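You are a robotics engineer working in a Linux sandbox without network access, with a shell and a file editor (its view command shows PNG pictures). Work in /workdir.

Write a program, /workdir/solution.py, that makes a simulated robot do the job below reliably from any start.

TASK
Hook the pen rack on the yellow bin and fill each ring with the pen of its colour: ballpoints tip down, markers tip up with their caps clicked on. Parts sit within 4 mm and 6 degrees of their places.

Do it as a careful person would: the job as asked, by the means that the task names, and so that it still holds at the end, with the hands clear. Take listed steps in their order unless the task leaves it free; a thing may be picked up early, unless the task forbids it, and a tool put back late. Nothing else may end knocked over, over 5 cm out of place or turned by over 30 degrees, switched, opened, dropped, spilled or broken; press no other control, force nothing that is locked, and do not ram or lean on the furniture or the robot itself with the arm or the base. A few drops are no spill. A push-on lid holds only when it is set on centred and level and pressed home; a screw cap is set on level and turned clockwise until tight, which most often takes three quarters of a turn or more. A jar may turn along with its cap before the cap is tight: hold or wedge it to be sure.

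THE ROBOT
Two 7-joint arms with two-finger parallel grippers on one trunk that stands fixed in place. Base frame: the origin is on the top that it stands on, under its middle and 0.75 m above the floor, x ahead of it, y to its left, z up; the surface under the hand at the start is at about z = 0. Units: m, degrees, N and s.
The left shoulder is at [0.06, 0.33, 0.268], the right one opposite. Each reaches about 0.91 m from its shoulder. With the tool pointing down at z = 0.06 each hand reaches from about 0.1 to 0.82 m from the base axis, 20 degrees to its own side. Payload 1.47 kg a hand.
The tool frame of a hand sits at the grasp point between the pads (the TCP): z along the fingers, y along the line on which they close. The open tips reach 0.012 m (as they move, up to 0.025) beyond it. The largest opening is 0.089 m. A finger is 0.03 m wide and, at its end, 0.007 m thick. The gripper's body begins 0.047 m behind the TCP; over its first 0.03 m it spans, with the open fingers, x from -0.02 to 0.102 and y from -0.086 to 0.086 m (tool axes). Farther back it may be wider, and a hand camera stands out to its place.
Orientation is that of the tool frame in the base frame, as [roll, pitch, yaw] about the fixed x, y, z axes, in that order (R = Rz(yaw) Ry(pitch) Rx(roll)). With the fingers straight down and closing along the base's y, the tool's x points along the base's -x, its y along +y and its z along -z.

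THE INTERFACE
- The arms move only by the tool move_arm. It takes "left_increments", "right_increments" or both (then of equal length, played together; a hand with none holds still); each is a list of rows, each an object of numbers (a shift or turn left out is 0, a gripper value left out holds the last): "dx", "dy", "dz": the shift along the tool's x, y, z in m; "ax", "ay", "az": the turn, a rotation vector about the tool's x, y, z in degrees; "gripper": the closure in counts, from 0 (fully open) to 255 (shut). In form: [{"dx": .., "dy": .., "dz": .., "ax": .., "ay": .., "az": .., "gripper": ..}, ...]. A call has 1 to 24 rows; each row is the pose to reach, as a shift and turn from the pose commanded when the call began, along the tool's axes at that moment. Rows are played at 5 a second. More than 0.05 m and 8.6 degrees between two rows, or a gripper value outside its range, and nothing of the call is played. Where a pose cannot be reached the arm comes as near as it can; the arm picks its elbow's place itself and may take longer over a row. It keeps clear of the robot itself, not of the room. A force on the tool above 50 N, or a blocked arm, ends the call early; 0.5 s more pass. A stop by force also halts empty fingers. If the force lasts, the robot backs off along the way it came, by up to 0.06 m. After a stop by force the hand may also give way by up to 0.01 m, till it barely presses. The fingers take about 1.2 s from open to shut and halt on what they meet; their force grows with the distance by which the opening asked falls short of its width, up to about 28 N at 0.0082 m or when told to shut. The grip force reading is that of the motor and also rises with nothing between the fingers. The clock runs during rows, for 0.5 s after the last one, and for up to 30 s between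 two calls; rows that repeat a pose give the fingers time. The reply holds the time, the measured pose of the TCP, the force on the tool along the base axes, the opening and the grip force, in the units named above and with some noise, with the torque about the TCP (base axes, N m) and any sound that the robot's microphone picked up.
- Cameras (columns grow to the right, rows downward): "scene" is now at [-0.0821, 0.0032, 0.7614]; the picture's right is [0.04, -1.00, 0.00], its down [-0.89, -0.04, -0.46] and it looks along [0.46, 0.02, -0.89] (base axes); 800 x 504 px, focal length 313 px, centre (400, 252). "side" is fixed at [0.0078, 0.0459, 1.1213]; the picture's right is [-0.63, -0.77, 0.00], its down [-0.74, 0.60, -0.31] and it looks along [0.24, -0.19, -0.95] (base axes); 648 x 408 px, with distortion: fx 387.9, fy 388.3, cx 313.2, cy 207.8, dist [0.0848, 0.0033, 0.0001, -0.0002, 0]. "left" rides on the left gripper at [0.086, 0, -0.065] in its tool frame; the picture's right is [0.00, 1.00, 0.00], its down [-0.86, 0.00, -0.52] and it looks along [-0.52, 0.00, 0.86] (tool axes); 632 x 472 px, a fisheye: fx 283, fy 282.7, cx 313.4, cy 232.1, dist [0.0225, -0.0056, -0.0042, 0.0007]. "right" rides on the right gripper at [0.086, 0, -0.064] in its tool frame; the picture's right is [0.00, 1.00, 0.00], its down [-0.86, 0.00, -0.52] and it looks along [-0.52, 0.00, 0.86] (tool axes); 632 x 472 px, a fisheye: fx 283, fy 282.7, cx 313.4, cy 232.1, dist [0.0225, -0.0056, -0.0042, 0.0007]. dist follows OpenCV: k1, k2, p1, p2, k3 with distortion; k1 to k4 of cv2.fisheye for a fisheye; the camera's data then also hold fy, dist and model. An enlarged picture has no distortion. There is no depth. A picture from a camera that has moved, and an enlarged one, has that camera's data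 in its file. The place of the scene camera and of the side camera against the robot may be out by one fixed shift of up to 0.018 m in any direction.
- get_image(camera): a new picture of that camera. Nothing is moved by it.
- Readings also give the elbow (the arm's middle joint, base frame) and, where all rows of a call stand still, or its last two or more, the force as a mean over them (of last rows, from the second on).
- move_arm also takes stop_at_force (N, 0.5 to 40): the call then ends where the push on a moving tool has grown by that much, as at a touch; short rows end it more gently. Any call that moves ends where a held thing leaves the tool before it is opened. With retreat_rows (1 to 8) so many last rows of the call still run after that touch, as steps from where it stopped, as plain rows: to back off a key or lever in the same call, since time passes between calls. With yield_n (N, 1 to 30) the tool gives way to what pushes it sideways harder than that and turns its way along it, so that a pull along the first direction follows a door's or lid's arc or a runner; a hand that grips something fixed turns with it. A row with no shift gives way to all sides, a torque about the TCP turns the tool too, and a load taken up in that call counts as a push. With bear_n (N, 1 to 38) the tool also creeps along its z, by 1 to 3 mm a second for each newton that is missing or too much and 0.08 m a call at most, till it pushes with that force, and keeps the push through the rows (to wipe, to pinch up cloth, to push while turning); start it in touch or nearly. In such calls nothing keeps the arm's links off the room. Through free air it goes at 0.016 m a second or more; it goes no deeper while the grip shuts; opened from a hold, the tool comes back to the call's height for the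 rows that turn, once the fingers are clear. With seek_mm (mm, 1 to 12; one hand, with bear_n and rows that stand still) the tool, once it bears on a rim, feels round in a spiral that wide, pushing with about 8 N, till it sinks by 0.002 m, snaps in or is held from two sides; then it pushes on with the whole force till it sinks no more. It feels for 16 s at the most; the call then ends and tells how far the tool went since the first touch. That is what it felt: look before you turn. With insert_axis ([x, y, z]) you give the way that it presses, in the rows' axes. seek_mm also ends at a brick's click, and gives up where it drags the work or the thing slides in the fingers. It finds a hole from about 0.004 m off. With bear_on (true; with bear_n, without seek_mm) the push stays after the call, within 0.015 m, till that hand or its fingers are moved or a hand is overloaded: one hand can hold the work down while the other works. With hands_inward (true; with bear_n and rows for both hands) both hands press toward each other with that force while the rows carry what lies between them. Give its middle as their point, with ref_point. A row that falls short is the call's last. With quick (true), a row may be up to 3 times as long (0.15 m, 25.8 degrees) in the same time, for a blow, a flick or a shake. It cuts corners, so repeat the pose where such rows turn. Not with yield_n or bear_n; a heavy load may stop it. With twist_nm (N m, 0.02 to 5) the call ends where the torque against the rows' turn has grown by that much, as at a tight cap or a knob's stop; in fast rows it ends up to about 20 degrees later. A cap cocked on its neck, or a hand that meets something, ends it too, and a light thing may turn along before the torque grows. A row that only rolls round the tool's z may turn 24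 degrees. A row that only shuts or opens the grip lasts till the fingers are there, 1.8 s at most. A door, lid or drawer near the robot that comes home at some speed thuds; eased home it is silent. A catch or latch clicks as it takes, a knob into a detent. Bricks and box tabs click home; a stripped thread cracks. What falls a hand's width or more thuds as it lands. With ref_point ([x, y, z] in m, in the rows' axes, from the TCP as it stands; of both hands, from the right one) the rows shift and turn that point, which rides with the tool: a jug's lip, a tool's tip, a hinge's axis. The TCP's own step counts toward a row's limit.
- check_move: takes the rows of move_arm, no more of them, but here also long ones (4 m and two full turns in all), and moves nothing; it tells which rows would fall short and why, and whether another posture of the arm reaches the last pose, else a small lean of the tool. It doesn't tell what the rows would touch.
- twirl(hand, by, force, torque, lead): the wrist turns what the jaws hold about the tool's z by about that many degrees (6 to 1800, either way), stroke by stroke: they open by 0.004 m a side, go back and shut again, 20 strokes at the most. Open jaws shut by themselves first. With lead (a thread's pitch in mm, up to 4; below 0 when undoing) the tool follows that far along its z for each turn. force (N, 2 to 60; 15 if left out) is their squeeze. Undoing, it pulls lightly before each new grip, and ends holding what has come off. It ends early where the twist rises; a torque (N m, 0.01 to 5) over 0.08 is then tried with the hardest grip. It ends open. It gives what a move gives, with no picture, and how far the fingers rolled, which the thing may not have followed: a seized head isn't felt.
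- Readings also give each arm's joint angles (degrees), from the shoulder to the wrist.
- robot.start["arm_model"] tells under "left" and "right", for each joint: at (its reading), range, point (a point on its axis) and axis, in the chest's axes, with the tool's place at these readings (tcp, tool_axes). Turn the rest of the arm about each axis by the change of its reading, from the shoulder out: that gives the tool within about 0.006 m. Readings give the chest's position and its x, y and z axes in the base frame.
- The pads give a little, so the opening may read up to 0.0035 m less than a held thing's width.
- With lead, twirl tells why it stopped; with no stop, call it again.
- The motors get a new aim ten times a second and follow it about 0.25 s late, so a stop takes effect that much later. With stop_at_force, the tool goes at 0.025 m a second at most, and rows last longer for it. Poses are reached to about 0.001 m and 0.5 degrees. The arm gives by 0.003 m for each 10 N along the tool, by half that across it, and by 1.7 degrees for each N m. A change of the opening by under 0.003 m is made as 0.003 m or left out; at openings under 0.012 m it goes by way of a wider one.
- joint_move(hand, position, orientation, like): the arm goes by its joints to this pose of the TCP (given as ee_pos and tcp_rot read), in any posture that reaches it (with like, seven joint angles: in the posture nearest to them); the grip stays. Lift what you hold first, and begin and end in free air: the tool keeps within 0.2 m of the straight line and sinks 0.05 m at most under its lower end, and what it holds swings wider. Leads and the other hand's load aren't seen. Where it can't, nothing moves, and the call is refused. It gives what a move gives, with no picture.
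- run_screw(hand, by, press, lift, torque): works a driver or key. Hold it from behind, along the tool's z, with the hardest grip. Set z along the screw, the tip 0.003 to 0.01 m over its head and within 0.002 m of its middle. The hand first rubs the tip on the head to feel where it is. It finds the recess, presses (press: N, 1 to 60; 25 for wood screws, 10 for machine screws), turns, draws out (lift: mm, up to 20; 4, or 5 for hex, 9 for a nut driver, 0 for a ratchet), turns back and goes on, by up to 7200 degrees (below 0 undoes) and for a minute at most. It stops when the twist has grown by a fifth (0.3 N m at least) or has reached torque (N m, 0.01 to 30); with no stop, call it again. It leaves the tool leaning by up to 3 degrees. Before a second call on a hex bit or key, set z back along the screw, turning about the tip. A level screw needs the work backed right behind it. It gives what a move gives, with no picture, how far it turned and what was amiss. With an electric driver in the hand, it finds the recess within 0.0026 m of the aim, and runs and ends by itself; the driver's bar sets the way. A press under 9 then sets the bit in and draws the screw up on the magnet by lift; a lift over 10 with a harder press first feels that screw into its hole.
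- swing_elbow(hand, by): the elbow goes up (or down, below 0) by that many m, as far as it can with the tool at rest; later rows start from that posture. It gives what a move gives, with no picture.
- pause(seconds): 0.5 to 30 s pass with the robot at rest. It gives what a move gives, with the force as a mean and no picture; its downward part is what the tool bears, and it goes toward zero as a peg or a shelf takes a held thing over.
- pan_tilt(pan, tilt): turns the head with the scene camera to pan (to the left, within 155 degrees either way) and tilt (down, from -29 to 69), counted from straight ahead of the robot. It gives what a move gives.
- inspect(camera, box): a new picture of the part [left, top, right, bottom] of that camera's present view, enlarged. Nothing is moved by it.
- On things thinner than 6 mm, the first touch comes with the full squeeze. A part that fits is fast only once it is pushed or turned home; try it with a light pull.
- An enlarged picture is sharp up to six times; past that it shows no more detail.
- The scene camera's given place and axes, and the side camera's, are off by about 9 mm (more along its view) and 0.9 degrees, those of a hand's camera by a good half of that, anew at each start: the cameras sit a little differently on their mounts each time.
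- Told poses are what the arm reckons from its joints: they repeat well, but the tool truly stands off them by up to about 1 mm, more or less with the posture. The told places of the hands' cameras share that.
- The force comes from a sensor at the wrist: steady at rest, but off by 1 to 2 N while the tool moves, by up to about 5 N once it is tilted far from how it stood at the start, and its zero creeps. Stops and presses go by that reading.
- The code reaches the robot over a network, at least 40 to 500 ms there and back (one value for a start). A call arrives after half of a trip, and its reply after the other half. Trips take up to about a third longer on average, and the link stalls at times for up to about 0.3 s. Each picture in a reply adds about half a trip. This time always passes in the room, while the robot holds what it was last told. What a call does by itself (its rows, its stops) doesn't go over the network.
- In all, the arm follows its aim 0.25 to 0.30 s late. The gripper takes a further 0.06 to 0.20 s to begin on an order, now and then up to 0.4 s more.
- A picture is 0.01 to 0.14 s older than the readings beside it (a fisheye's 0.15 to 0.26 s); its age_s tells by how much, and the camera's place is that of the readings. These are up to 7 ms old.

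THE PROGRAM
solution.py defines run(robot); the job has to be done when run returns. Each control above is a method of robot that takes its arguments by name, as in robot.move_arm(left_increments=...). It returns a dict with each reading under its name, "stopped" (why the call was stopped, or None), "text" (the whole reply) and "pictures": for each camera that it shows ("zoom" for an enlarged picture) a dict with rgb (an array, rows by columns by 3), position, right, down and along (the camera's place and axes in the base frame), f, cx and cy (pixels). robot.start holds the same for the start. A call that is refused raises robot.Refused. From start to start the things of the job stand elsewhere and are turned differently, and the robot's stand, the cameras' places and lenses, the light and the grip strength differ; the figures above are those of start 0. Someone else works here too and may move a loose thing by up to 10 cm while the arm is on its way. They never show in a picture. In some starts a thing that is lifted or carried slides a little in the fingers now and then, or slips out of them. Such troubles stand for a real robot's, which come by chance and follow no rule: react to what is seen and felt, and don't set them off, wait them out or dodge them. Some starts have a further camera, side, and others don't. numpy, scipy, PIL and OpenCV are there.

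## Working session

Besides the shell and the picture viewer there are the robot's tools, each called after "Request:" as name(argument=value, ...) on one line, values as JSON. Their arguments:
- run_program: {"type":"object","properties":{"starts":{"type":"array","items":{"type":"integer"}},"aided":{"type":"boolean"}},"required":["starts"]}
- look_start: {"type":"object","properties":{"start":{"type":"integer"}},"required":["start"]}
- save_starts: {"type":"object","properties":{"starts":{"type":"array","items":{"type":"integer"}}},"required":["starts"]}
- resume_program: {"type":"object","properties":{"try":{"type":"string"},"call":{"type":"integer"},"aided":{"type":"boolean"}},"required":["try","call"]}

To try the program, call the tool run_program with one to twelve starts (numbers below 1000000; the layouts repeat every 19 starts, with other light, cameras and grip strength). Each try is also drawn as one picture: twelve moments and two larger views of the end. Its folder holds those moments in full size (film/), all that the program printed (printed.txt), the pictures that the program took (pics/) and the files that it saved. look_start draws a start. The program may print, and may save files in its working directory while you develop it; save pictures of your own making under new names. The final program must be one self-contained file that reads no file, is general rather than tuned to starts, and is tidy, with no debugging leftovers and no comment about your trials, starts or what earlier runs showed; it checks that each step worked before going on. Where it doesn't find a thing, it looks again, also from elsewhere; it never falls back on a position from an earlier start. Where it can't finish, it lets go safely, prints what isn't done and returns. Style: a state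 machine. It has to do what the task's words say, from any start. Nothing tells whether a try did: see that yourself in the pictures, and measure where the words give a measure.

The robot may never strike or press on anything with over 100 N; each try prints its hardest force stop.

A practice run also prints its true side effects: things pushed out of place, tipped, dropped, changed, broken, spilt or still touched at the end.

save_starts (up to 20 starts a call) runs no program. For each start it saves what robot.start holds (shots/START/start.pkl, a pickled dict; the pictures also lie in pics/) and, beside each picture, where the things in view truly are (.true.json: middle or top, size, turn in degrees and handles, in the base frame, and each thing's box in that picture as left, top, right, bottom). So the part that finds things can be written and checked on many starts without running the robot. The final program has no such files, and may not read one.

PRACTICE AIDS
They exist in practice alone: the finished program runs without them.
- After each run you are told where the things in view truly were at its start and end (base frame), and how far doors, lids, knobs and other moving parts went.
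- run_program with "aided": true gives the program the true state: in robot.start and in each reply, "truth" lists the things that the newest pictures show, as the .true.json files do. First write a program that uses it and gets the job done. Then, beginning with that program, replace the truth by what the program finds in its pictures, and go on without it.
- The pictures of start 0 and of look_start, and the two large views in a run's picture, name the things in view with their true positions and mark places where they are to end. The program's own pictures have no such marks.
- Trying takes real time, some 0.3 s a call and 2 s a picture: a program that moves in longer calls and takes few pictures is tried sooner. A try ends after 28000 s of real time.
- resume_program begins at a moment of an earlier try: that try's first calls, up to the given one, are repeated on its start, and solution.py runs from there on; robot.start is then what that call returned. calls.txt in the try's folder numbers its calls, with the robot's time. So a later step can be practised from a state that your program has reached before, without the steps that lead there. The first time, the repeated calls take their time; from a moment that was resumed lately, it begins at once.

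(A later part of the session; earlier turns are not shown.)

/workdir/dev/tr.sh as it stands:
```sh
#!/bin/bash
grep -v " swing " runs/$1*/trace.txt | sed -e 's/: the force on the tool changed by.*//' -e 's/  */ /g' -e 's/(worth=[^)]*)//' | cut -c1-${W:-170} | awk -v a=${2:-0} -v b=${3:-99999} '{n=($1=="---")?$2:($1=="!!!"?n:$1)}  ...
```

Request:
run_program(starts=[348,349,350,351,352,353,354,355,356,357,358,359])

```text
start 348: the program ran to its end; ended at 884 s after 502 calls; force stops 0; side effects: none; picture: runs/043_start348/film.png
truly, at the start (base frame, m): pen rack middle [0.438, 0.136, 0.038], turned -80.0 degrees; permanent marker middle [0.245, 0.102, 0.009], turned 21.0 degrees; chart marker middle [0.164, -0.204, 0.008], turned 179.0 degrees; chart marker middle [0.218, -0.25, 0.008], turned 176.0 degrees; chart marker middle [0.175, 0.29, 0.009], turned -97.0 degrees; ballpoint pen middle [0.304, 0.271, 0.005], turned 169.0 degrees; ballpoint pen middle [0.188, -0.05, 0.005], turned -162.0 degrees; ballpoint pen middle [0.475, 0.301, 0.005], turned -111.0 degrees; ballpoint pen middle [0.254, -0.106, 0.005], turned -13.0 degrees; marker cap middle [0.406, -0.249, 0.021], turned 41.0 degrees; marker cap middle [0.487, -0.275, 0.021], turned 121.0 degrees; mains module middle [0.41, -0.38, 0.023], turned -90.0 degrees; parts bin middle [0.381, -0.086, 0.055], turned -89.0 degrees; jack carrier middle [0.33, -0.38, 0.023], turned -90.0 degrees; jack carrier middle [0.41, -0.45, 0.023], turned -90.0 degrees; fuse module middle [0.33, -0.45, 0.023], turned -90.0 degrees
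truly, at the end (base frame, m): pen rack middle [0.375, -0.013, 0.106], turned -89.0 degrees; permanent marker middle [0.322, 0.008, 0.14], turned 180.0 degrees; chart marker middle [0.358, 0.008, 0.14], turned -110.0 degrees; chart marker middle [0.392, 0.008, 0.14], turned -86.0 degrees; chart marker middle [0.427, 0.009, 0.14], turned 110.0 degrees; ballpoint pen middle [0.324, -0.051, 0.137], turned 120.0 degrees; ballpoint pen middle [0.361, -0.053, 0.137], turned 106.0 degrees; ballpoint pen middle [0.394, -0.05, 0.137], turned 117.0 degrees; ballpoint pen middle [0.427, -0.051, 0.137], turned 147.0 degrees; marker cap middle [0.358, 0.008, 0.194], turned 92.0 degrees; marker cap middle [0.392, 0.008, 0.194], turned 160.0 degrees
truly, parts that move: clear pen button slides from 0 (shut) to 5 (open) mm: -0 at the start, -0 to -0 on the way, -0 at the end; white pen button slides from 0 (shut) to 5 (open) mm: -0 at the start, -0 to -0 on the way, -0 at the end; cable box lid turns from 0 (shut) to 105 (open) degrees: -0 at the start, -0 to -0 on the way, -0 at the end; blue pen button slides from 0 (shut) to 5 (open) mm: -0 at the start, -0 to -0 on the way, -0 at the end; red pen button slides from 0 (shut) to 5 (open) mm: -0 at the start, -0 to -0 on the way, -0 at the end
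black: it did not go into its ring
The rack is on the bin and all pens are in it.
sim 884 s, real 1175 s, calls 502

start 349: the program ran to its end; ended at 772 s after 476 calls; force stops 0; side effects: none; picture: runs/043_start349/film.png
truly, at the start (base frame, m): pen rack middle [0.489, 0.131, 0.038], turned -97.0 degrees; permanent marker middle [0.247, 0.105, 0.009], turned 16.0 degrees; chart marker middle [0.176, -0.222, 0.008], turned -180.0 degrees; chart marker middle [0.2, -0.274, 0.008], turned 176.0 degrees; chart marker middle [0.081, 0.206, 0.009], turned -134.0 degrees; ballpoint pen middle [0.301, 0.296, 0.005], turned -166.0 degrees; ballpoint pen middle [0.194, -0.058, 0.005], turned 175.0 degrees; ballpoint pen middle [0.465, 0.29, 0.005], turned -47.0 degrees; ballpoint pen middle [0.264, -0.092, 0.005], turned 7.0 degrees; marker cap middle [0.507, -0.342, 0.021], turned 93.0 degrees; marker cap middle [0.392, -0.254, 0.021], turned -145.0 degrees; parts bin middle [0.381, -0.086, 0.055], turned -89.0 degrees; mains module middle [0.41, -0.38, 0.023], turned -90.0 degrees; blue pen button middle [0.414, 0.242, 0.005], slid to -0.0 (shut 0.0, open 0.005); jack carrier middle [0.33, -0.38, 0.023], turned -90.0 degrees; clear pen button middle [0.274, -0.162, 0.005], slid to -0.0 (shut 0.0, open 0.005)
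truly, at the end (base frame, m): pen rack middle [0.38, -0.015, 0.106], turned -89.0 degrees; permanent marker middle [0.327, 0.004, 0.14], turned -32.0 degrees; chart marker middle [0.362, 0.005, 0.14], turned 106.0 degrees; chart marker middle [0.397, 0.006, 0.14], turned 92.0 degrees; chart marker middle [0.432, 0.007, 0.14], turned 111.0 degrees; ballpoint pen middle [0.33, -0.054, 0.137], turned 122.0 degrees; ballpoint pen middle [0.366, -0.055, 0.137], turned 107.0 degrees; ballpoint pen middle [0.401, -0.053, 0.137], turned 106.0 degrees; ballpoint pen middle [0.436, -0.055, 0.137], turned 104.0 degrees; marker cap middle [0.362, 0.004, 0.194], turned 154.0 degrees; marker cap middle [0.397, 0.006, 0.194], turned -95.0 degrees
truly, parts that move: blue pen button slides from 0 (shut) to 5 (open) mm: -0 at the start, -0 to -0 on the way, -0 at the end; clear pen button slides from 0 (shut) to 5 (open) mm: -0 at the start, -0 to -0 on the way, -0 at the end; cable box lid turns from 0 (shut) to 105 (open) degrees: -0 at the start, -0 to -0 on the way, -0 at the end; white pen button slides from 0 (shut) to 5 (open) mm: -0 at the start, -0 to -0 on the way, -0 at the end; red pen button slides from 0 (shut) to 5 (open) mm: -0 at the start, -0 to -0 on the way, -0 at the end
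The rack is on the bin and all pens are in it.
sim 772 s, real 1022 s, calls 476

start 350: the program ran to its end; ended at 147 s after 98 calls; force stops 0; side effects: none; picture: runs/043_start350/film.png
truly, at the start (base frame, m): pen rack middle [0.45, 0.544, 0.038], turned -97.0 degrees; permanent marker middle [0.239, 0.505, 0.009], turned 26.0 degrees; chart marker middle [0.203, 0.175, 0.008], turned 175.0 degrees; chart marker middle [0.277, 0.101, 0.008], turned 129.0 degrees; chart marker middle [0.133, 0.635, 0.009], turned -113.0 degrees; ballpoint pen middle [0.277, 0.667, 0.005], turned 164.0 degrees; ballpoint pen middle [0.191, 0.301, 0.005], turned 165.0 degrees; ballpoint pen middle [0.404, 0.672, 0.005], turned -112.0 degrees; ballpoint pen middle [0.267, 0.337, 0.005], turned 5.0 degrees; marker cap middle [0.311, 0.152, 0.021], turned -150.0 degrees; marker cap middle [0.4, 0.12, 0.021], turned -176.0 degrees; marker cap middle [0.112, 0.585, 0.009], turned -113.0 degrees; mains module middle [0.41, 0.02, 0.023], turned -90.0 degrees; jack carrier middle [0.41, -0.05, 0.023], turned -90.0 degrees; jack carrier middle [0.33, 0.02, 0.023], turned -90.0 degrees; fuse module middle [0.33, -0.05, 0.023], turned -90.0 degrees
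truly, at the end (base frame, m): pen rack middle [0.378, 0.461, 0.057], turned 91.0 degrees; permanent marker middle [0.239, 0.505, 0.009], turned 26.0 degrees; chart marker middle [0.203, 0.175, 0.008], turned 175.0 degrees; chart marker middle [0.277, 0.101, 0.008], turned 129.0 degrees; chart marker middle [0.133, 0.635, 0.009], turned -113.0 degrees; ballpoint pen middle [0.277, 0.667, 0.005], turned 164.0 degrees; ballpoint pen middle [0.191, 0.301, 0.005], turned 165.0 degrees; ballpoint pen middle [0.404, 0.672, 0.005], turned -112.0 degrees; ballpoint pen middle [0.267, 0.337, 0.005], turned 5.0 degrees; marker cap middle [0.311, 0.152, 0.021], turned -150.0 degrees; marker cap middle [0.4, 0.12, 0.021], turned -176.0 degrees
truly, parts that move: blue pen button slides from 0 (shut) to 5 (open) mm: -0 at the start, -0 to -0 on the way, -0 at the end; white pen button slides from 0 (shut) to 5 (open) mm: -0 at the start, -0 to -0 on the way, -0 at the end; cable box lid turns from 0 (shut) to 105 (open) degrees: -0 at the start, -0 to -0 on the way, -0 at the end; clear pen button slides from 0 (shut) to 5 (open) mm: -0 at the start, -0 to -0 on the way, -0 at the end; red pen button slides from 0 (shut) to 5 (open) mm: -0 at the start, -0 to -0 on the way, -0 at the end
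rack: it is not in the fingers
rack: it is not in the fingers
rack: not found
Not done: rack, black, teal, orange, purple, orange cap, purple cap, red, white, blue, clear.
sim 147 s, real 205 s, calls 98

start 351: the program ran to its end; ended at 807 s after 519 calls; force stops 0; side effects: none; picture: runs/043_start351/film.png
truly, at the start (base frame, m): pen rack middle [0.435, 0.176, 0.038], turned -91.0 degrees; permanent marker middle [0.239, 0.145, 0.009], turned 10.0 degrees; chart marker middle [0.206, -0.205, 0.008], turned 179.0 degrees; chart marker middle [0.249, -0.256, 0.008], turned -179.0 degrees; chart marker middle [0.18, 0.34, 0.009], turned -100.0 degrees; ballpoint pen middle [0.282, 0.244, 0.005], turned -178.0 degrees; ballpoint pen middle [0.178, -0.006, 0.005], turned 165.0 degrees; ballpoint pen middle [0.494, 0.332, 0.005], turned -96.0 degrees; ballpoint pen middle [0.261, -0.089, 0.005], turned 10.0 degrees; marker cap middle [0.5, 0.026, 0.021], turned 41.0 degrees; marker cap middle [0.41, -0.241, 0.021], turned -41.0 degrees; parts bin middle [0.381, -0.036, 0.055], turned -89.0 degrees; clear pen button middle [0.275, -0.158, 0.005], slid to -0.0 (shut 0.0, open 0.005); marker cap middle [0.248, 0.092, 0.01], turned 10.0 degrees; cable box lid middle [0.506, -0.05, -0.001], turned to -0.0 degrees (shut 0.0, open 105.0); jack carrier middle [0.33, -0.33, 0.023], turned -90.0 degrees
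truly, at the end (base frame, m): pen rack middle [0.417, 0.033, 0.106], turned -90.0 degrees; permanent marker middle [0.364, 0.054, 0.14], turned -149.0 degrees; chart marker middle [0.399, 0.054, 0.14], turned -123.0 degrees; chart marker middle [0.434, 0.054, 0.14], turned -89.0 degrees; chart marker middle [0.469, 0.054, 0.14], turned -105.0 degrees; ballpoint pen middle [0.368, -0.005, 0.137], turned 105.0 degrees; ballpoint pen middle [0.403, -0.006, 0.137], turned 104.0 degrees; ballpoint pen middle [0.436, -0.009, 0.137], turned 91.0 degrees; ballpoint pen middle [0.471, -0.005, 0.137], turned 102.0 degrees; marker cap middle [0.399, 0.054, 0.194], turned 14.0 degrees; marker cap middle [0.434, 0.054, 0.194], turned -26.0 degrees
truly, parts that move: clear pen button slides from 0 (shut) to 5 (open) mm: -0 at the start, -0 to -0 on the way, -0 at the end; cable box lid turns from 0 (shut) to 105 (open) degrees: -0 at the start, -0 to -0 on the way, -0 at the end; white pen button slides from 0 (shut) to 5 (open) mm: -0 at the start, -0 to -0 on the way, -0 at the end; blue pen button slides from 0 (shut) to 5 (open) mm: -0 at the start, -0 to -0 on the way, -0 at the end; red pen button slides from 0 (shut) to 5 (open) mm: -0 at the start, -0 to -0 on the way, -0 at the end
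The rack is on the bin and all pens are in it.
sim 807 s, real 1114 s, calls 519

start 352: the program ran to its end; ended at 831 s after 568 calls; force stops 0; side effects: none; picture: runs/043_start352/film.png
truly, at the start (base frame, m): pen rack middle [0.384, 0.102, 0.038], turned 105.0 degrees; permanent marker middle [0.184, 0.052, 0.009], turned 19.0 degrees; chart marker middle [0.218, -0.295, 0.008], turned -173.0 degrees; chart marker middle [0.211, -0.345, 0.008], turned 177.0 degrees; chart marker middle [0.068, 0.194, 0.009], turned -132.0 degrees; ballpoint pen middle [0.228, 0.202, 0.005], turned 168.0 degrees; ballpoint pen middle [0.14, -0.194, 0.005], turned 168.0 degrees; ballpoint pen middle [0.358, 0.25, 0.005], turned -64.0 degrees; ballpoint pen middle [0.21, -0.131, 0.005], turned 12.0 degrees; marker cap middle [0.43, -0.324, 0.021], turned -180.0 degrees; marker cap middle [0.337, -0.286, 0.021], turned 93.0 degrees; parts bin middle [0.331, -0.136, 0.055], turned -89.0 degrees; jack carrier middle [0.36, -0.5, 0.023], turned -90.0 degrees; video module middle [0.36, -0.57, 0.023], turned -90.0 degrees; mains module middle [0.36, -0.43, 0.023], turned -90.0 degrees; fuse module middle [0.28, -0.5, 0.023], turned -90.0 degrees
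truly, at the end (base frame, m): pen rack middle [0.331, -0.066, 0.106], turned -89.0 degrees; permanent marker middle [0.278, -0.047, 0.14], turned -31.0 degrees; chart marker middle [0.313, -0.046, 0.14], turned -118.0 degrees; chart marker middle [0.347, -0.046, 0.14], turned 92.0 degrees; chart marker middle [0.384, -0.046, 0.14], turned 110.0 degrees; ballpoint pen middle [0.281, -0.106, 0.137], turned 104.0 degrees; ballpoint pen middle [0.317, -0.106, 0.137], turned 107.0 degrees; ballpoint pen middle [0.352, -0.107, 0.137], turned 89.0 degrees; ballpoint pen middle [0.382, -0.104, 0.137], turned -122.0 degrees; marker cap middle [0.313, -0.046, 0.194], turned -134.0 degrees; marker cap middle [0.347, -0.046, 0.194], turned 12.0 degrees
truly, parts that move: clear pen button slides from 0 (shut) to 5 (open) mm: -0 at the start, -0 to -0 on the way, -0 at the end; white pen button slides from 0 (shut) to 5 (open) mm: -0 at the start, -0 to -0 on the way, -0 at the end; cable box lid turns from 0 (shut) to 105 (open) degrees: -0 at the start, -0 to -0 on the way, -0 at the end; blue pen button slides from 0 (shut) to 5 (open) mm: -0 at the start, -0 to -0 on the way, -0 at the end; red pen button slides from 0 (shut) to 5 (open) mm: -0 at the start, -0 to -0 on the way, -0 at the end
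The rack is on the bin and all pens are in it.
sim 830 s, real 1124 s, calls 568

start 353: the program ran to its end; ended at 669 s after 444 calls; force stops 0; side effects: none; picture: runs/043_start353/film.png
truly, at the start (base frame, m): pen rack middle [0.493, 0.159, 0.038], turned -77.0 degrees; permanent marker middle [0.235, 0.093, 0.009], turned 25.0 degrees; chart marker middle [0.213, -0.235, 0.008], turned -174.0 degrees; chart marker middle [0.225, -0.295, 0.008], turned -106.0 degrees; chart marker middle [0.157, 0.24, 0.009], turned -120.0 degrees; ballpoint pen middle [0.281, 0.273, 0.005], turned 150.0 degrees; ballpoint pen middle [0.193, -0.057, 0.005], turned -172.0 degrees; ballpoint pen middle [0.423, 0.265, 0.005], turned -94.0 degrees; ballpoint pen middle [0.265, -0.08, 0.005], turned 5.0 degrees; marker cap middle [0.45, -0.293, 0.021], turned -55.0 degrees; marker cap middle [0.509, -0.076, 0.021], turned 99.0 degrees; parts bin middle [0.381, -0.086, 0.055], turned -89.0 degrees; clear pen button middle [0.272, -0.15, 0.005], slid to -0.0 (shut 0.0, open 0.005); marker cap middle [0.258, 0.044, 0.01], turned 25.0 degrees; jack carrier middle [0.33, -0.38, 0.023], turned -90.0 degrees; blank module middle [0.25, -0.38, 0.023], turned -90.0 degrees
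truly, at the end (base frame, m): pen rack middle [0.38, -0.017, 0.106], turned -89.0 degrees; permanent marker middle [0.327, 0.003, 0.14], turned -34.0 degrees; chart marker middle [0.361, 0.004, 0.14], turned 106.0 degrees; chart marker middle [0.397, 0.004, 0.14], turned 91.0 degrees; chart marker middle [0.432, 0.005, 0.14], turned 107.0 degrees; ballpoint pen middle [0.333, -0.057, 0.137], turned 121.0 degrees; ballpoint pen middle [0.368, -0.055, 0.137], turned 106.0 degrees; ballpoint pen middle [0.4, -0.054, 0.137], turned 136.0 degrees; ballpoint pen middle [0.434, -0.053, 0.137], turned 147.0 degrees; marker cap middle [0.361, 0.004, 0.194], turned -7.0 degrees; marker cap middle [0.397, 0.004, 0.194], turned 115.0 degrees
truly, parts that move: clear pen button slides from 0 (shut) to 5 (open) mm: -0 at the start, -0 to -0 on the way, -0 at the end; white pen button slides from 0 (shut) to 5 (open) mm: -0 at the start, -0 to -0 on the way, -0 at the end; cable box lid turns from 0 (shut) to 105 (open) degrees: -0 at the start, -0 to -0 on the way, -0 at the end; blue pen button slides from 0 (shut) to 5 (open) mm: -0 at the start, -0 to -0 on the way, -0 at the end; red pen button slides from 0 (shut) to 5 (open) mm: -0 at the start, -0 to -0 on the way, -0 at the end
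The rack is on the bin and all pens are in it.
sim 669 s, real 945 s, calls 444

start 354: the program ran to its end; ended at 799 s after 447 calls; force stops 0; side effects: none; picture: runs/043_start354/film.png
truly, at the start (base frame, m): pen rack middle [0.491, 0.034, 0.038], turned -101.0 degrees; permanent marker middle [0.237, 0.013, 0.009], turned 18.0 degrees; chart marker middle [0.266, -0.341, 0.008], turned -170.0 degrees; chart marker middle [0.236, -0.403, 0.008], turned 105.0 degrees; chart marker middle [0.152, 0.158, 0.009], turned -100.0 degrees; ballpoint pen middle [0.283, 0.179, 0.005], turned 162.0 degrees; ballpoint pen middle [0.18, -0.144, 0.005], turned 171.0 degrees; ballpoint pen middle [0.474, 0.207, 0.005], turned -72.0 degrees; ballpoint pen middle [0.246, -0.172, 0.005], turned 6.0 degrees; marker cap middle [0.347, -0.402, 0.021], turned 49.0 degrees; marker cap middle [0.504, -0.181, 0.021], turned 176.0 degrees; parts bin middle [0.381, -0.186, 0.055], turned -89.0 degrees; jack carrier middle [0.33, -0.48, 0.023], turned -90.0 degrees; mains module middle [0.41, -0.48, 0.023], turned -90.0 degrees; blank module middle [0.25, -0.48, 0.023], turned -90.0 degrees; fuse module middle [0.33, -0.55, 0.023], turned -90.0 degrees
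truly, at the end (base frame, m): pen rack middle [0.38, -0.117, 0.106], turned -90.0 degrees; permanent marker middle [0.327, -0.097, 0.14], turned -29.0 degrees; chart marker middle [0.361, -0.097, 0.14], turned 102.0 degrees; chart marker middle [0.396, -0.097, 0.14], turned 89.0 degrees; chart marker middle [0.432, -0.097, 0.14], turned -80.0 degrees; ballpoint pen middle [0.329, -0.159, 0.137], turned 118.0 degrees; ballpoint pen middle [0.363, -0.156, 0.137], turned 105.0 degrees; ballpoint pen middle [0.398, -0.156, 0.137], turned 90.0 degrees; ballpoint pen middle [0.436, -0.156, 0.137], turned 103.0 degrees; marker cap middle [0.361, -0.097, 0.194], turned 149.0 degrees; marker cap middle [0.396, -0.097, 0.194], turned 176.0 degrees
truly, parts that move: clear pen button slides from 0 (shut) to 5 (open) mm: -0 at the start, -0 to -0 on the way, -0 at the end; white pen button slides from 0 (shut) to 5 (open) mm: -0 at the start, -0 to -0 on the way, -0 at the end; cable box lid turns from 0 (shut) to 105 (open) degrees: -0 at the start, -0 to -0 on the way, -0 at the end; blue pen button slides from 0 (shut) to 5 (open) mm: -0 at the start, -0 to -0 on the way, -0 at the end; red pen button slides from 0 (shut) to 5 (open) mm: -0 at the start, -0 to -0 on the way, -0 at the end
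The rack is on the bin and all pens are in it.
sim 799 s, real 1014 s, calls 447

start 355: the program ran to its end; ended at 667 s after 432 calls; force stops 0; side effects: none; picture: runs/043_start355/film.png
truly, at the start (base frame, m): pen rack middle [0.477, 0.154, 0.038], turned 85.0 degrees; permanent marker middle [0.243, 0.081, 0.009], turned 9.0 degrees; chart marker middle [0.249, -0.25, 0.008], turned -175.0 degrees; chart marker middle [0.237, -0.298, 0.008], turned 177.0 degrees; chart marker middle [0.207, 0.245, 0.009], turned -91.0 degrees; ballpoint pen middle [0.294, 0.304, 0.005], turned 171.0 degrees; ballpoint pen middle [0.182, -0.094, 0.005], turned 165.0 degrees; ballpoint pen middle [0.476, 0.275, 0.005], turned -89.0 degrees; ballpoint pen middle [0.26, -0.135, 0.005], turned 16.0 degrees; marker cap middle [0.386, -0.271, 0.021], turned 83.0 degrees; marker cap middle [0.461, -0.298, 0.021], turned -136.0 degrees; parts bin middle [0.381, -0.086, 0.055], turned -89.0 degrees; mains module middle [0.41, -0.38, 0.023], turned -90.0 degrees; jack carrier middle [0.33, -0.38, 0.023], turned -90.0 degrees; clear pen button middle [0.28, -0.203, 0.005], slid to -0.0 (shut 0.0, open 0.005); blank module middle [0.25, -0.38, 0.023], turned -90.0 degrees
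truly, at the end (base frame, m): pen rack middle [0.38, -0.017, 0.106], turned -89.0 degrees; permanent marker middle [0.327, 0.002, 0.14], turned -44.0 degrees; chart marker middle [0.361, 0.003, 0.14], turned -120.0 degrees; chart marker middle [0.396, 0.004, 0.14], turned -80.0 degrees; chart marker middle [0.432, 0.004, 0.14], turned -65.0 degrees; ballpoint pen middle [0.33, -0.055, 0.137], turned 106.0 degrees; ballpoint pen middle [0.366, -0.056, 0.137], turned 105.0 degrees; ballpoint pen middle [0.401, -0.056, 0.137], turned 106.0 degrees; ballpoint pen middle [0.434, -0.054, 0.137], turned 104.0 degrees; marker cap middle [0.361, 0.003, 0.194], turned 125.0 degrees; marker cap middle [0.396, 0.004, 0.194], turned -89.0 degrees
truly, parts that move: clear pen button slides from 0 (shut) to 5 (open) mm: -0 at the start, -0 to -0 on the way, -0 at the end; white pen button slides from 0 (shut) to 5 (open) mm: -0 at the start, -0 to -0 on the way, -0 at the end; cable box lid turns from 0 (shut) to 105 (open) degrees: -0 at the start, -0 to -0 on the way, -0 at the end; blue pen button slides from 0 (shut) to 5 (open) mm: -0 at the start, -0 to -0 on the way, -0 at the end; red pen button slides from 0 (shut) to 5 (open) mm: -0 at the start, -0 to -0 on the way, -0 at the end
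The rack is on the bin and all pens are in it.
sim 667 s, real 880 s, calls 432

start 356: the program ran to its end; ended at 686 s after 439 calls; force stops 0; side effects: none; picture: runs/043_start356/film.png
truly, at the start (base frame, m): pen rack middle [0.472, 0.146, 0.038], turned -115.0 degrees; permanent marker middle [0.235, 0.088, 0.009], turned 20.0 degrees; chart marker middle [0.259, -0.248, 0.008], turned 175.0 degrees; chart marker middle [0.237, -0.302, 0.008], turned 118.0 degrees; chart marker middle [0.155, 0.226, 0.009], turned -73.0 degrees; ballpoint pen middle [0.268, 0.254, 0.005], turned 132.0 degrees; ballpoint pen middle [0.18, -0.097, 0.005], turned -152.0 degrees; ballpoint pen middle [0.473, 0.271, 0.005], turned -81.0 degrees; ballpoint pen middle [0.249, -0.116, 0.005], turned 3.0 degrees; marker cap middle [0.508, -0.264, 0.021], turned -60.0 degrees; marker cap middle [0.509, -0.149, 0.021], turned 65.0 degrees; parts bin middle [0.381, -0.086, 0.055], turned -89.0 degrees; clear pen button middle [0.253, -0.186, 0.005], slid to -0.0 (shut 0.0, open 0.005); jack carrier middle [0.33, -0.38, 0.023], turned -90.0 degrees; blank module middle [0.25, -0.38, 0.023], turned -90.0 degrees; marker cap middle [0.254, 0.037, 0.01], turned 20.0 degrees
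truly, at the end (base frame, m): pen rack middle [0.38, -0.018, 0.106], turned -89.0 degrees; permanent marker middle [0.327, 0.002, 0.14], turned -28.0 degrees; chart marker middle [0.361, 0.002, 0.14], turned 84.0 degrees; chart marker middle [0.396, 0.003, 0.14], turned 88.0 degrees; chart marker middle [0.432, 0.003, 0.14], turned 91.0 degrees; ballpoint pen middle [0.329, -0.056, 0.137], turned 119.0 degrees; ballpoint pen middle [0.366, -0.059, 0.137], turned 106.0 degrees; ballpoint pen middle [0.398, -0.057, 0.137], turned 106.0 degrees; ballpoint pen middle [0.435, -0.055, 0.137], turned 120.0 degrees; marker cap middle [0.361, 0.002, 0.194], turned -28.0 degrees; marker cap middle [0.396, 0.002, 0.194], turned 79.0 degrees
truly, parts that move: clear pen button slides from 0 (shut) to 5 (open) mm: -0 at the start, -0 to -0 on the way, -0 at the end; white pen button slides from 0 (shut) to 5 (open) mm: -0 at the start, -0 to -0 on the way, -0 at the end; cable box lid turns from 0 (shut) to 105 (open) degrees: -0 at the start, -0 to -0 on the way, -0 at the end; blue pen button slides from 0 (shut) to 5 (open) mm: -0 at the start, -0 to -0 on the way, -0 at the end; red pen button slides from 0 (shut) to 5 (open) mm: -0 at the start, -0 to -0 on the way, -0 at the end
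The rack is on the bin and all pens are in it.
sim 686 s, real 933 s, calls 439

start 357: the program ran to its end; ended at 810 s after 443 calls; force stops 0; side effects: none; picture: runs/043_start357/film.png
truly, at the start (base frame, m): pen rack middle [0.491, 0.009, 0.038], turned -89.0 degrees; permanent marker middle [0.231, 0.013, 0.009], turned 20.0 degrees; chart marker middle [0.214, -0.316, 0.008], turned -176.0 degrees; chart marker middle [0.271, -0.387, 0.008], turned -122.0 degrees; chart marker middle [0.139, 0.145, 0.009], turned -74.0 degrees; ballpoint pen middle [0.28, 0.161, 0.005], turned 157.0 degrees; ballpoint pen middle [0.195, -0.216, 0.005], turned -158.0 degrees; ballpoint pen middle [0.485, 0.183, 0.005], turned -76.0 degrees; ballpoint pen middle [0.256, -0.152, 0.005], turned 1.0 degrees; marker cap middle [0.382, -0.335, 0.021], turned -61.0 degrees; marker cap middle [0.497, -0.134, 0.021], turned 114.0 degrees; blue pen button middle [0.416, 0.166, 0.005], slid to -0.0 (shut 0.0, open 0.005); parts bin middle [0.381, -0.186, 0.055], turned -89.0 degrees; marker cap middle [0.25, -0.038, 0.01], turned 20.0 degrees; clear pen button middle [0.258, -0.222, 0.005], slid to -0.0 (shut 0.0, open 0.005); cable box lid middle [0.506, -0.2, -0.001], turned to -0.0 degrees (shut 0.0, open 105.0)
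truly, at the end (base frame, m): pen rack middle [0.379, -0.121, 0.106], turned -89.0 degrees; permanent marker middle [0.326, -0.101, 0.14], turned -29.0 degrees; chart marker middle [0.361, -0.101, 0.14], turned -89.0 degrees; chart marker middle [0.396, -0.101, 0.14], turned 93.0 degrees; chart marker middle [0.431, -0.1, 0.14], turned -89.0 degrees; ballpoint pen middle [0.33, -0.161, 0.137], turned 121.0 degrees; ballpoint pen middle [0.365, -0.158, 0.137], turned 106.0 degrees; ballpoint pen middle [0.396, -0.16, 0.137], turned 89.0 degrees; ballpoint pen middle [0.433, -0.159, 0.137], turned 76.0 degrees; marker cap middle [0.361, -0.101, 0.194], turned 10.0 degrees; marker cap middle [0.396, -0.101, 0.194], turned 127.0 degrees
truly, parts that move: blue pen button slides from 0 (shut) to 5 (open) mm: -0 at the start, -0 to -0 on the way, -0 at the end; clear pen button slides from 0 (shut) to 5 (open) mm: -0 at the start, -0 to -0 on the way, -0 at the end; cable box lid turns from 0 (shut) to 105 (open) degrees: -0 at the start, -0 to -0 on the way, -0 at the end; white pen button slides from 0 (shut) to 5 (open) mm: -0 at the start, -0 to -0 on the way, -0 at the end; red pen button slides from 0 (shut) to 5 (open) mm: -0 at the start, -0 to -0 on the way, -0 at the end
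The rack is on the bin and all pens are in it.
sim 810 s, real 1054 s, calls 443

start 358: the program ran to its end; ended at 779 s after 441 calls; force stops 0; side effects: none; picture: runs/043_start358/film.png
truly, at the start (base frame, m): pen rack middle [0.427, 0.049, 0.038], turned -112.0 degrees; permanent marker middle [0.245, 0.01, 0.009], turned 19.0 degrees; chart marker middle [0.209, -0.327, 0.008], turned 170.0 degrees; chart marker middle [0.194, -0.4, 0.008], turned -101.0 degrees; chart marker middle [0.126, 0.171, 0.009], turned -70.0 degrees; ballpoint pen middle [0.269, 0.175, 0.005], turned 158.0 degrees; ballpoint pen middle [0.178, -0.193, 0.005], turned 179.0 degrees; ballpoint pen middle [0.409, 0.194, 0.005], turned -99.0 degrees; ballpoint pen middle [0.247, -0.222, 0.005], turned -9.0 degrees; marker cap middle [0.457, -0.388, 0.021], turned 50.0 degrees; marker cap middle [0.331, -0.331, 0.021], turned 177.0 degrees; parts bin middle [0.381, -0.186, 0.055], turned -89.0 degrees; jack carrier middle [0.33, -0.48, 0.023], turned -90.0 degrees; mains module middle [0.41, -0.48, 0.023], turned -90.0 degrees; blank module middle [0.25, -0.48, 0.023], turned -90.0 degrees; fuse module middle [0.33, -0.55, 0.023], turned -90.0 degrees
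truly, at the end (base frame, m): pen rack middle [0.382, -0.119, 0.106], turned -90.0 degrees; permanent marker middle [0.329, -0.099, 0.14], turned -34.0 degrees; chart marker middle [0.363, -0.099, 0.14], turned 106.0 degrees; chart marker middle [0.399, -0.099, 0.14], turned 89.0 degrees; chart marker middle [0.435, -0.098, 0.14], turned -90.0 degrees; ballpoint pen middle [0.331, -0.156, 0.137], turned 120.0 degrees; ballpoint pen middle [0.368, -0.158, 0.137], turned 105.0 degrees; ballpoint pen middle [0.402, -0.16, 0.137], turned 90.0 degrees; ballpoint pen middle [0.435, -0.156, 0.137], turned 147.0 degrees; marker cap middle [0.363, -0.099, 0.194], turned 97.0 degrees; marker cap middle [0.399, -0.099, 0.194], turned 63.0 degrees
truly, parts that move: clear pen button slides from 0 (shut) to 5 (open) mm: -0 at the start, -0 to -0 on the way, -0 at the end; white pen button slides from 0 (shut) to 5 (open) mm: -0 at the start, -0 to -0 on the way, -0 at the end; blue pen button slides from 0 (shut) to 5 (open) mm: -0 at the start, -0 to -0 on the way, -0 at the end; cable box lid turns from 0 (shut) to 105 (open) degrees: -0 at the start, -0 to -0 on the way, -0 at the end; red pen button slides from 0 (shut) to 5 (open) mm: -0 at the start, -0 to -0 on the way, -0 at the end
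The rack is on the bin and all pens are in it.
sim 779 s, real 1003 s, calls 441

start 359: the program ran to its end; ended at 694 s after 442 calls; force stops 0; side effects: none; picture: runs/043_start359/film.png
truly, at the start (base frame, m): pen rack middle [0.449, -0.038, 0.038], turned 145.0 degrees; permanent marker middle [0.314, -0.256, 0.009], turned 60.0 degrees; chart marker middle [0.512, -0.519, 0.008], turned -124.0 degrees; chart marker middle [0.585, -0.558, 0.008], turned -137.0 degrees; chart marker middle [0.121, -0.232, 0.009], turned -45.0 degrees; ballpoint pen middle [0.226, -0.097, 0.005], turned -134.0 degrees; ballpoint pen middle [0.402, -0.422, 0.005], turned -129.0 degrees; ballpoint pen middle [0.315, -0.025, 0.005], turned -36.0 degrees; ballpoint pen middle [0.452, -0.382, 0.005], turned 43.0 degrees; marker cap middle [0.731, -0.387, 0.021], turned 139.0 degrees; marker cap middle [0.71, -0.347, 0.021], turned 90.0 degrees; blue pen button middle [0.275, -0.082, 0.005], slid to -0.0 (shut 0.0, open 0.005); red pen button middle [0.175, -0.049, 0.005], slid to -0.0 (shut 0.0, open 0.005); marker cap middle [0.361, -0.284, 0.01], turned 60.0 degrees; parts bin middle [0.542, -0.286, 0.055], turned -44.0 degrees
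truly, at the end (base frame, m): pen rack middle [0.489, -0.238, 0.106], turned -44.0 degrees; permanent marker middle [0.437, -0.262, 0.14], turned 150.0 degrees; chart marker middle [0.462, -0.236, 0.14], turned -73.0 degrees; chart marker middle [0.486, -0.212, 0.14], turned -43.0 degrees; chart marker middle [0.511, -0.187, 0.14], turned -45.0 degrees; ballpoint pen middle [0.482, -0.305, 0.137], turned 107.0 degrees; ballpoint pen middle [0.507, -0.281, 0.137], turned 105.0 degrees; ballpoint pen middle [0.531, -0.25, 0.137], turned 121.0 degrees; ballpoint pen middle [0.558, -0.23, 0.137], turned 135.0 degrees; marker cap middle [0.462, -0.236, 0.194], turned -142.0 degrees; marker cap middle [0.486, -0.212, 0.194], turned 127.0 degrees; highlighter cap middle [-0.099, 0.624, 0.009], turned 50.0 degrees; highlighter middle [-0.129, 0.578, 0.009], turned 50.0 degrees; pen pot middle [0.035, 0.502, 0.049], turned -45.0 degrees
truly, parts that move: blue pen button slides from 0 (shut) to 5 (open) mm: -0 at the start, -0 to -0 on the way, -0 at the end; red pen button slides from 0 (shut) to 5 (open) mm: -0 at the start, -0 to -0 on the way, -0 at the end; cable box lid turns from 0 (shut) to 105 (open) degrees: -0 at the start, -0 to -0 on the way, -0 at the end; clear pen button slides from 0 (shut) to 5 (open) mm: -0 at the start, -0 to -0 on the way, -0 at the end; white pen button slides from 0 (shut) to 5 (open) mm: -0 at the start, -0 to -0 on the way, -0 at the end
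The rack is on the bin and all pens are in it.
sim 694 s, real 933 s, calls 442
```

```bash
cd /workdir; W=190 dev/tr.sh 043_start350 | head -150; ls runs/043_start350/pics | head -80; cat runs/043_start350/calls.txt | cut -c1-160 | sed -n 20,70p
```

```text
--- 0 t=0 real=0,0,127M survey None
 0 route 0.0300 1
 4 route 0.0300 1
--- 7 t=8 real=9,1,171M sweep None
 7 route 0.0300 1
 14 route 0.0300 1
 17 route 0.0300 1
 20 bin <[380. 313.2 0. ] rv[ 0. 0. -89.4] yaw-89.4> 0.9160
 20 look at [0.45 0.4 0. ]
 20 route 0.0300 1
--- 25 t=37 real=54,8,215M choose left
--- 25 t=37 real=54,8,215M find rack left
--- 25 t=37 real=54,8,215M approach rack left
 25 sighting <[450.5 531.8 46. ] rv[ -0. -0. -96.] yaw-96.0> 0.9253 (np.float64(0.42289635731486946), 'left', 90)
 25 route 0.0300 1
--- 26 t=40 real=57,8,215M examine rack left
 30 rest <[449.9 533.8 46. ] rv[ -0. -0. -96.9] yaw-96.9> [0.9714 0.9714 0.9766 0.9740]
 30 rims 0.9714
 30 match [0.9901] -0.2766
 30 grip (kind=90 opening=0.0215 cost=0) <[ 0. 0. 35.] rv[127.3 127.3 0. ] yaw90.0>
--- 30 t=43 real=66,9,215M grasp rack left
!!! rack: it is not in the fingers
--- 33 t=50 real=72,9,215M recover rack left
--- 35 t=53 real=74,9,215M find rack left
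 35 look at [0.4 0.4 0. ]
 35 route 0.0300 1
--- 39 t=57 real=81,10,215M find rack left
 39 look at [0.35 0.7 0. ]
 39 route 0.0300 1
--- 43 t=61 real=88,11,215M find rack left
--- 43 t=61 real=88,11,215M approach rack left
 43 sighting <[394. 573.4 46. ] rv[ -0. -0. -100.] yaw-100.0> 0.8796 (np.float64(0.7164762049270844), 'left', -90)
 43 route 0.0300 1
--- 44 t=66 real=91,11,215M examine rack left
 48 rest <[394.5 574.7 46. ] rv[ -0. -0. -98.2] yaw-98.2> [0.9792 0.9792 0.9792 0.9792]
 48 rims 0.9792
 48 match [0.9919] -0.2792
 48 grip (kind=-90 opening=0.0215 cost=0) <[ 0. 0. 35.] rv[ 127.3 -127.3 0. ] yaw-90.0>
--- 48 t=69 real=98,12,215M grasp rack left
--- 51 t=76 real=103,12,215M lift rack left
 51 lift 0.0162 [0. 0. 0.]
 52 stopped stopped in row 7 (left hand): the held thing left the tool; the commanded pose is now the measured one
!!! rack: it is not in the fingers
--- 52 t=78 real=106,12,215M recover rack left
--- 54 t=82 real=109,12,215M find rack left
 54 look at [0.4 0.45 0. ]
 54 route 0.0300 1
--- 57 t=85 real=114,13,215M find rack left
 57 look at [0.4 0.2 0. ]
 57 route 0.0300 1
--- 61 t=90 real=121,14,215M find rack left
 61 look at [0.2 0.7 0. ]
 61 route 0.0300 1
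--- 66 t=97 real=131,15,215M find rack left
 66 look at [0.7 0.6 0. ]
 66 route 0.0300 1
--- 71 t=105 real=143,16,215M find rack left
 71 look at [0.05 0.25 0. ]
--- 71 t=105 real=143,16,215M find rack left
 71 look at [0.35 0. 0. ]
 71 route 0.0300 1
--- 76 t=112 real=154,17,215M find rack left
 76 look at [0.75 0.25 0. ]
 76 route 0.0300 1
--- 80 t=118 real=164,17,215M find rack left
 80 look at [0.3 0.35 0. ]
 80 route 0.0300 1
--- 85 t=126 real=175,18,215M find rack left
 85 look at [0.45 0.85 0. ]
 85 route 0.0300 1
--- 90 t=132 real=185,19,215M find rack left
 90 look at [-0.05 0.35 0. ]
 90 route 0.0300 1
--- 96 t=141 real=198,20,215M find rack left
!!! rack: not found
--- 96 t=141 real=198,20,215M give_up rack left
--- 96 t=141 real=198,20,215M choose rack left
--- 96 t=141 real=198,20,215M finish left
 96 route 0.0300 1
--- 98 t=147 real=205,20,215M report left
!!! Not done: rack, black, teal, orange, purple, orange cap, purple cap, red, white, blue, clear.
!!! sim 147 s, real 205 s, calls 98
000_left.json
000_left.png
000_right.json
000_right.png
000_scene.json
000_scene.png
000_side.json
000_side.png
008_scene.json
008_scene.png
016_left.json
016_left.png
020_left.json
020_left.png
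023_left.json
023_left.png
029_left.json
029_left.png
033_left.json
033_left.png
035_zoom.json
035_zoom.png
046_left.json
046_left.png
051_left.json
051_left.png
055_left.json
055_left.png
057_zoom.json
057_zoom.png
069_left.json
069_left.png
074_left.json
074_left.png
080_left.json
080_left.png
086_left.json
086_left.png
092_left.json
092_left.png
097_left.json
097_left.png
103_left.json
103_left.png
109_left.json
109_left.png
116_left.json
116_left.png
20 25.4 s get_image
21 32.8 s joint_move
22 34.0 s joint_move
23 35.9 s joint_move
24 36.9 s pause
25 37.0 s get_image
26 40.0 s joint_move
27 41.1 s pause
28 41.1 s get_image
29 42.9 s pause
30 43.0 s inspect
31 44.9 s move_arm
32 47.9 s move_arm
33 49.5 s move_arm
34 51.1 s move_arm
35 53.0 s move_arm
36 54.3 s joint_move
37 55.6 s joint_move
38 56.7 s pause
39 56.8 s get_image
40 58.6 s joint_move
41 59.7 s joint_move
42 60.8 s pause
43 60.8 s get_image
44 66.3 s joint_move
45 67.4 s pause
46 67.5 s get_image
47 69.0 s pause
48 69.1 s inspect
49 71.0 s move_arm
50 74.2 s move_arm
51 75.8 s move_arm
52 77.8 s move_arm
53 79.2 s move_arm
54 81.6 s move_arm
55 83.6 s joint_move
56 84.7 s pause
57 84.8 s get_image
58 86.8 s joint_move
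59 88.7 s joint_move
60 89.8 s pause
61 89.9 s get_image
62 92.6 s joint_move
63 94.5 s joint_move
64 95.5 s joint_move
65 96.6 s pause
66 96.7 s get_image
67 99.8 s joint_move
68 102.0 s joint_move
69 103.7 s joint_move
70 104.8 s pause
```

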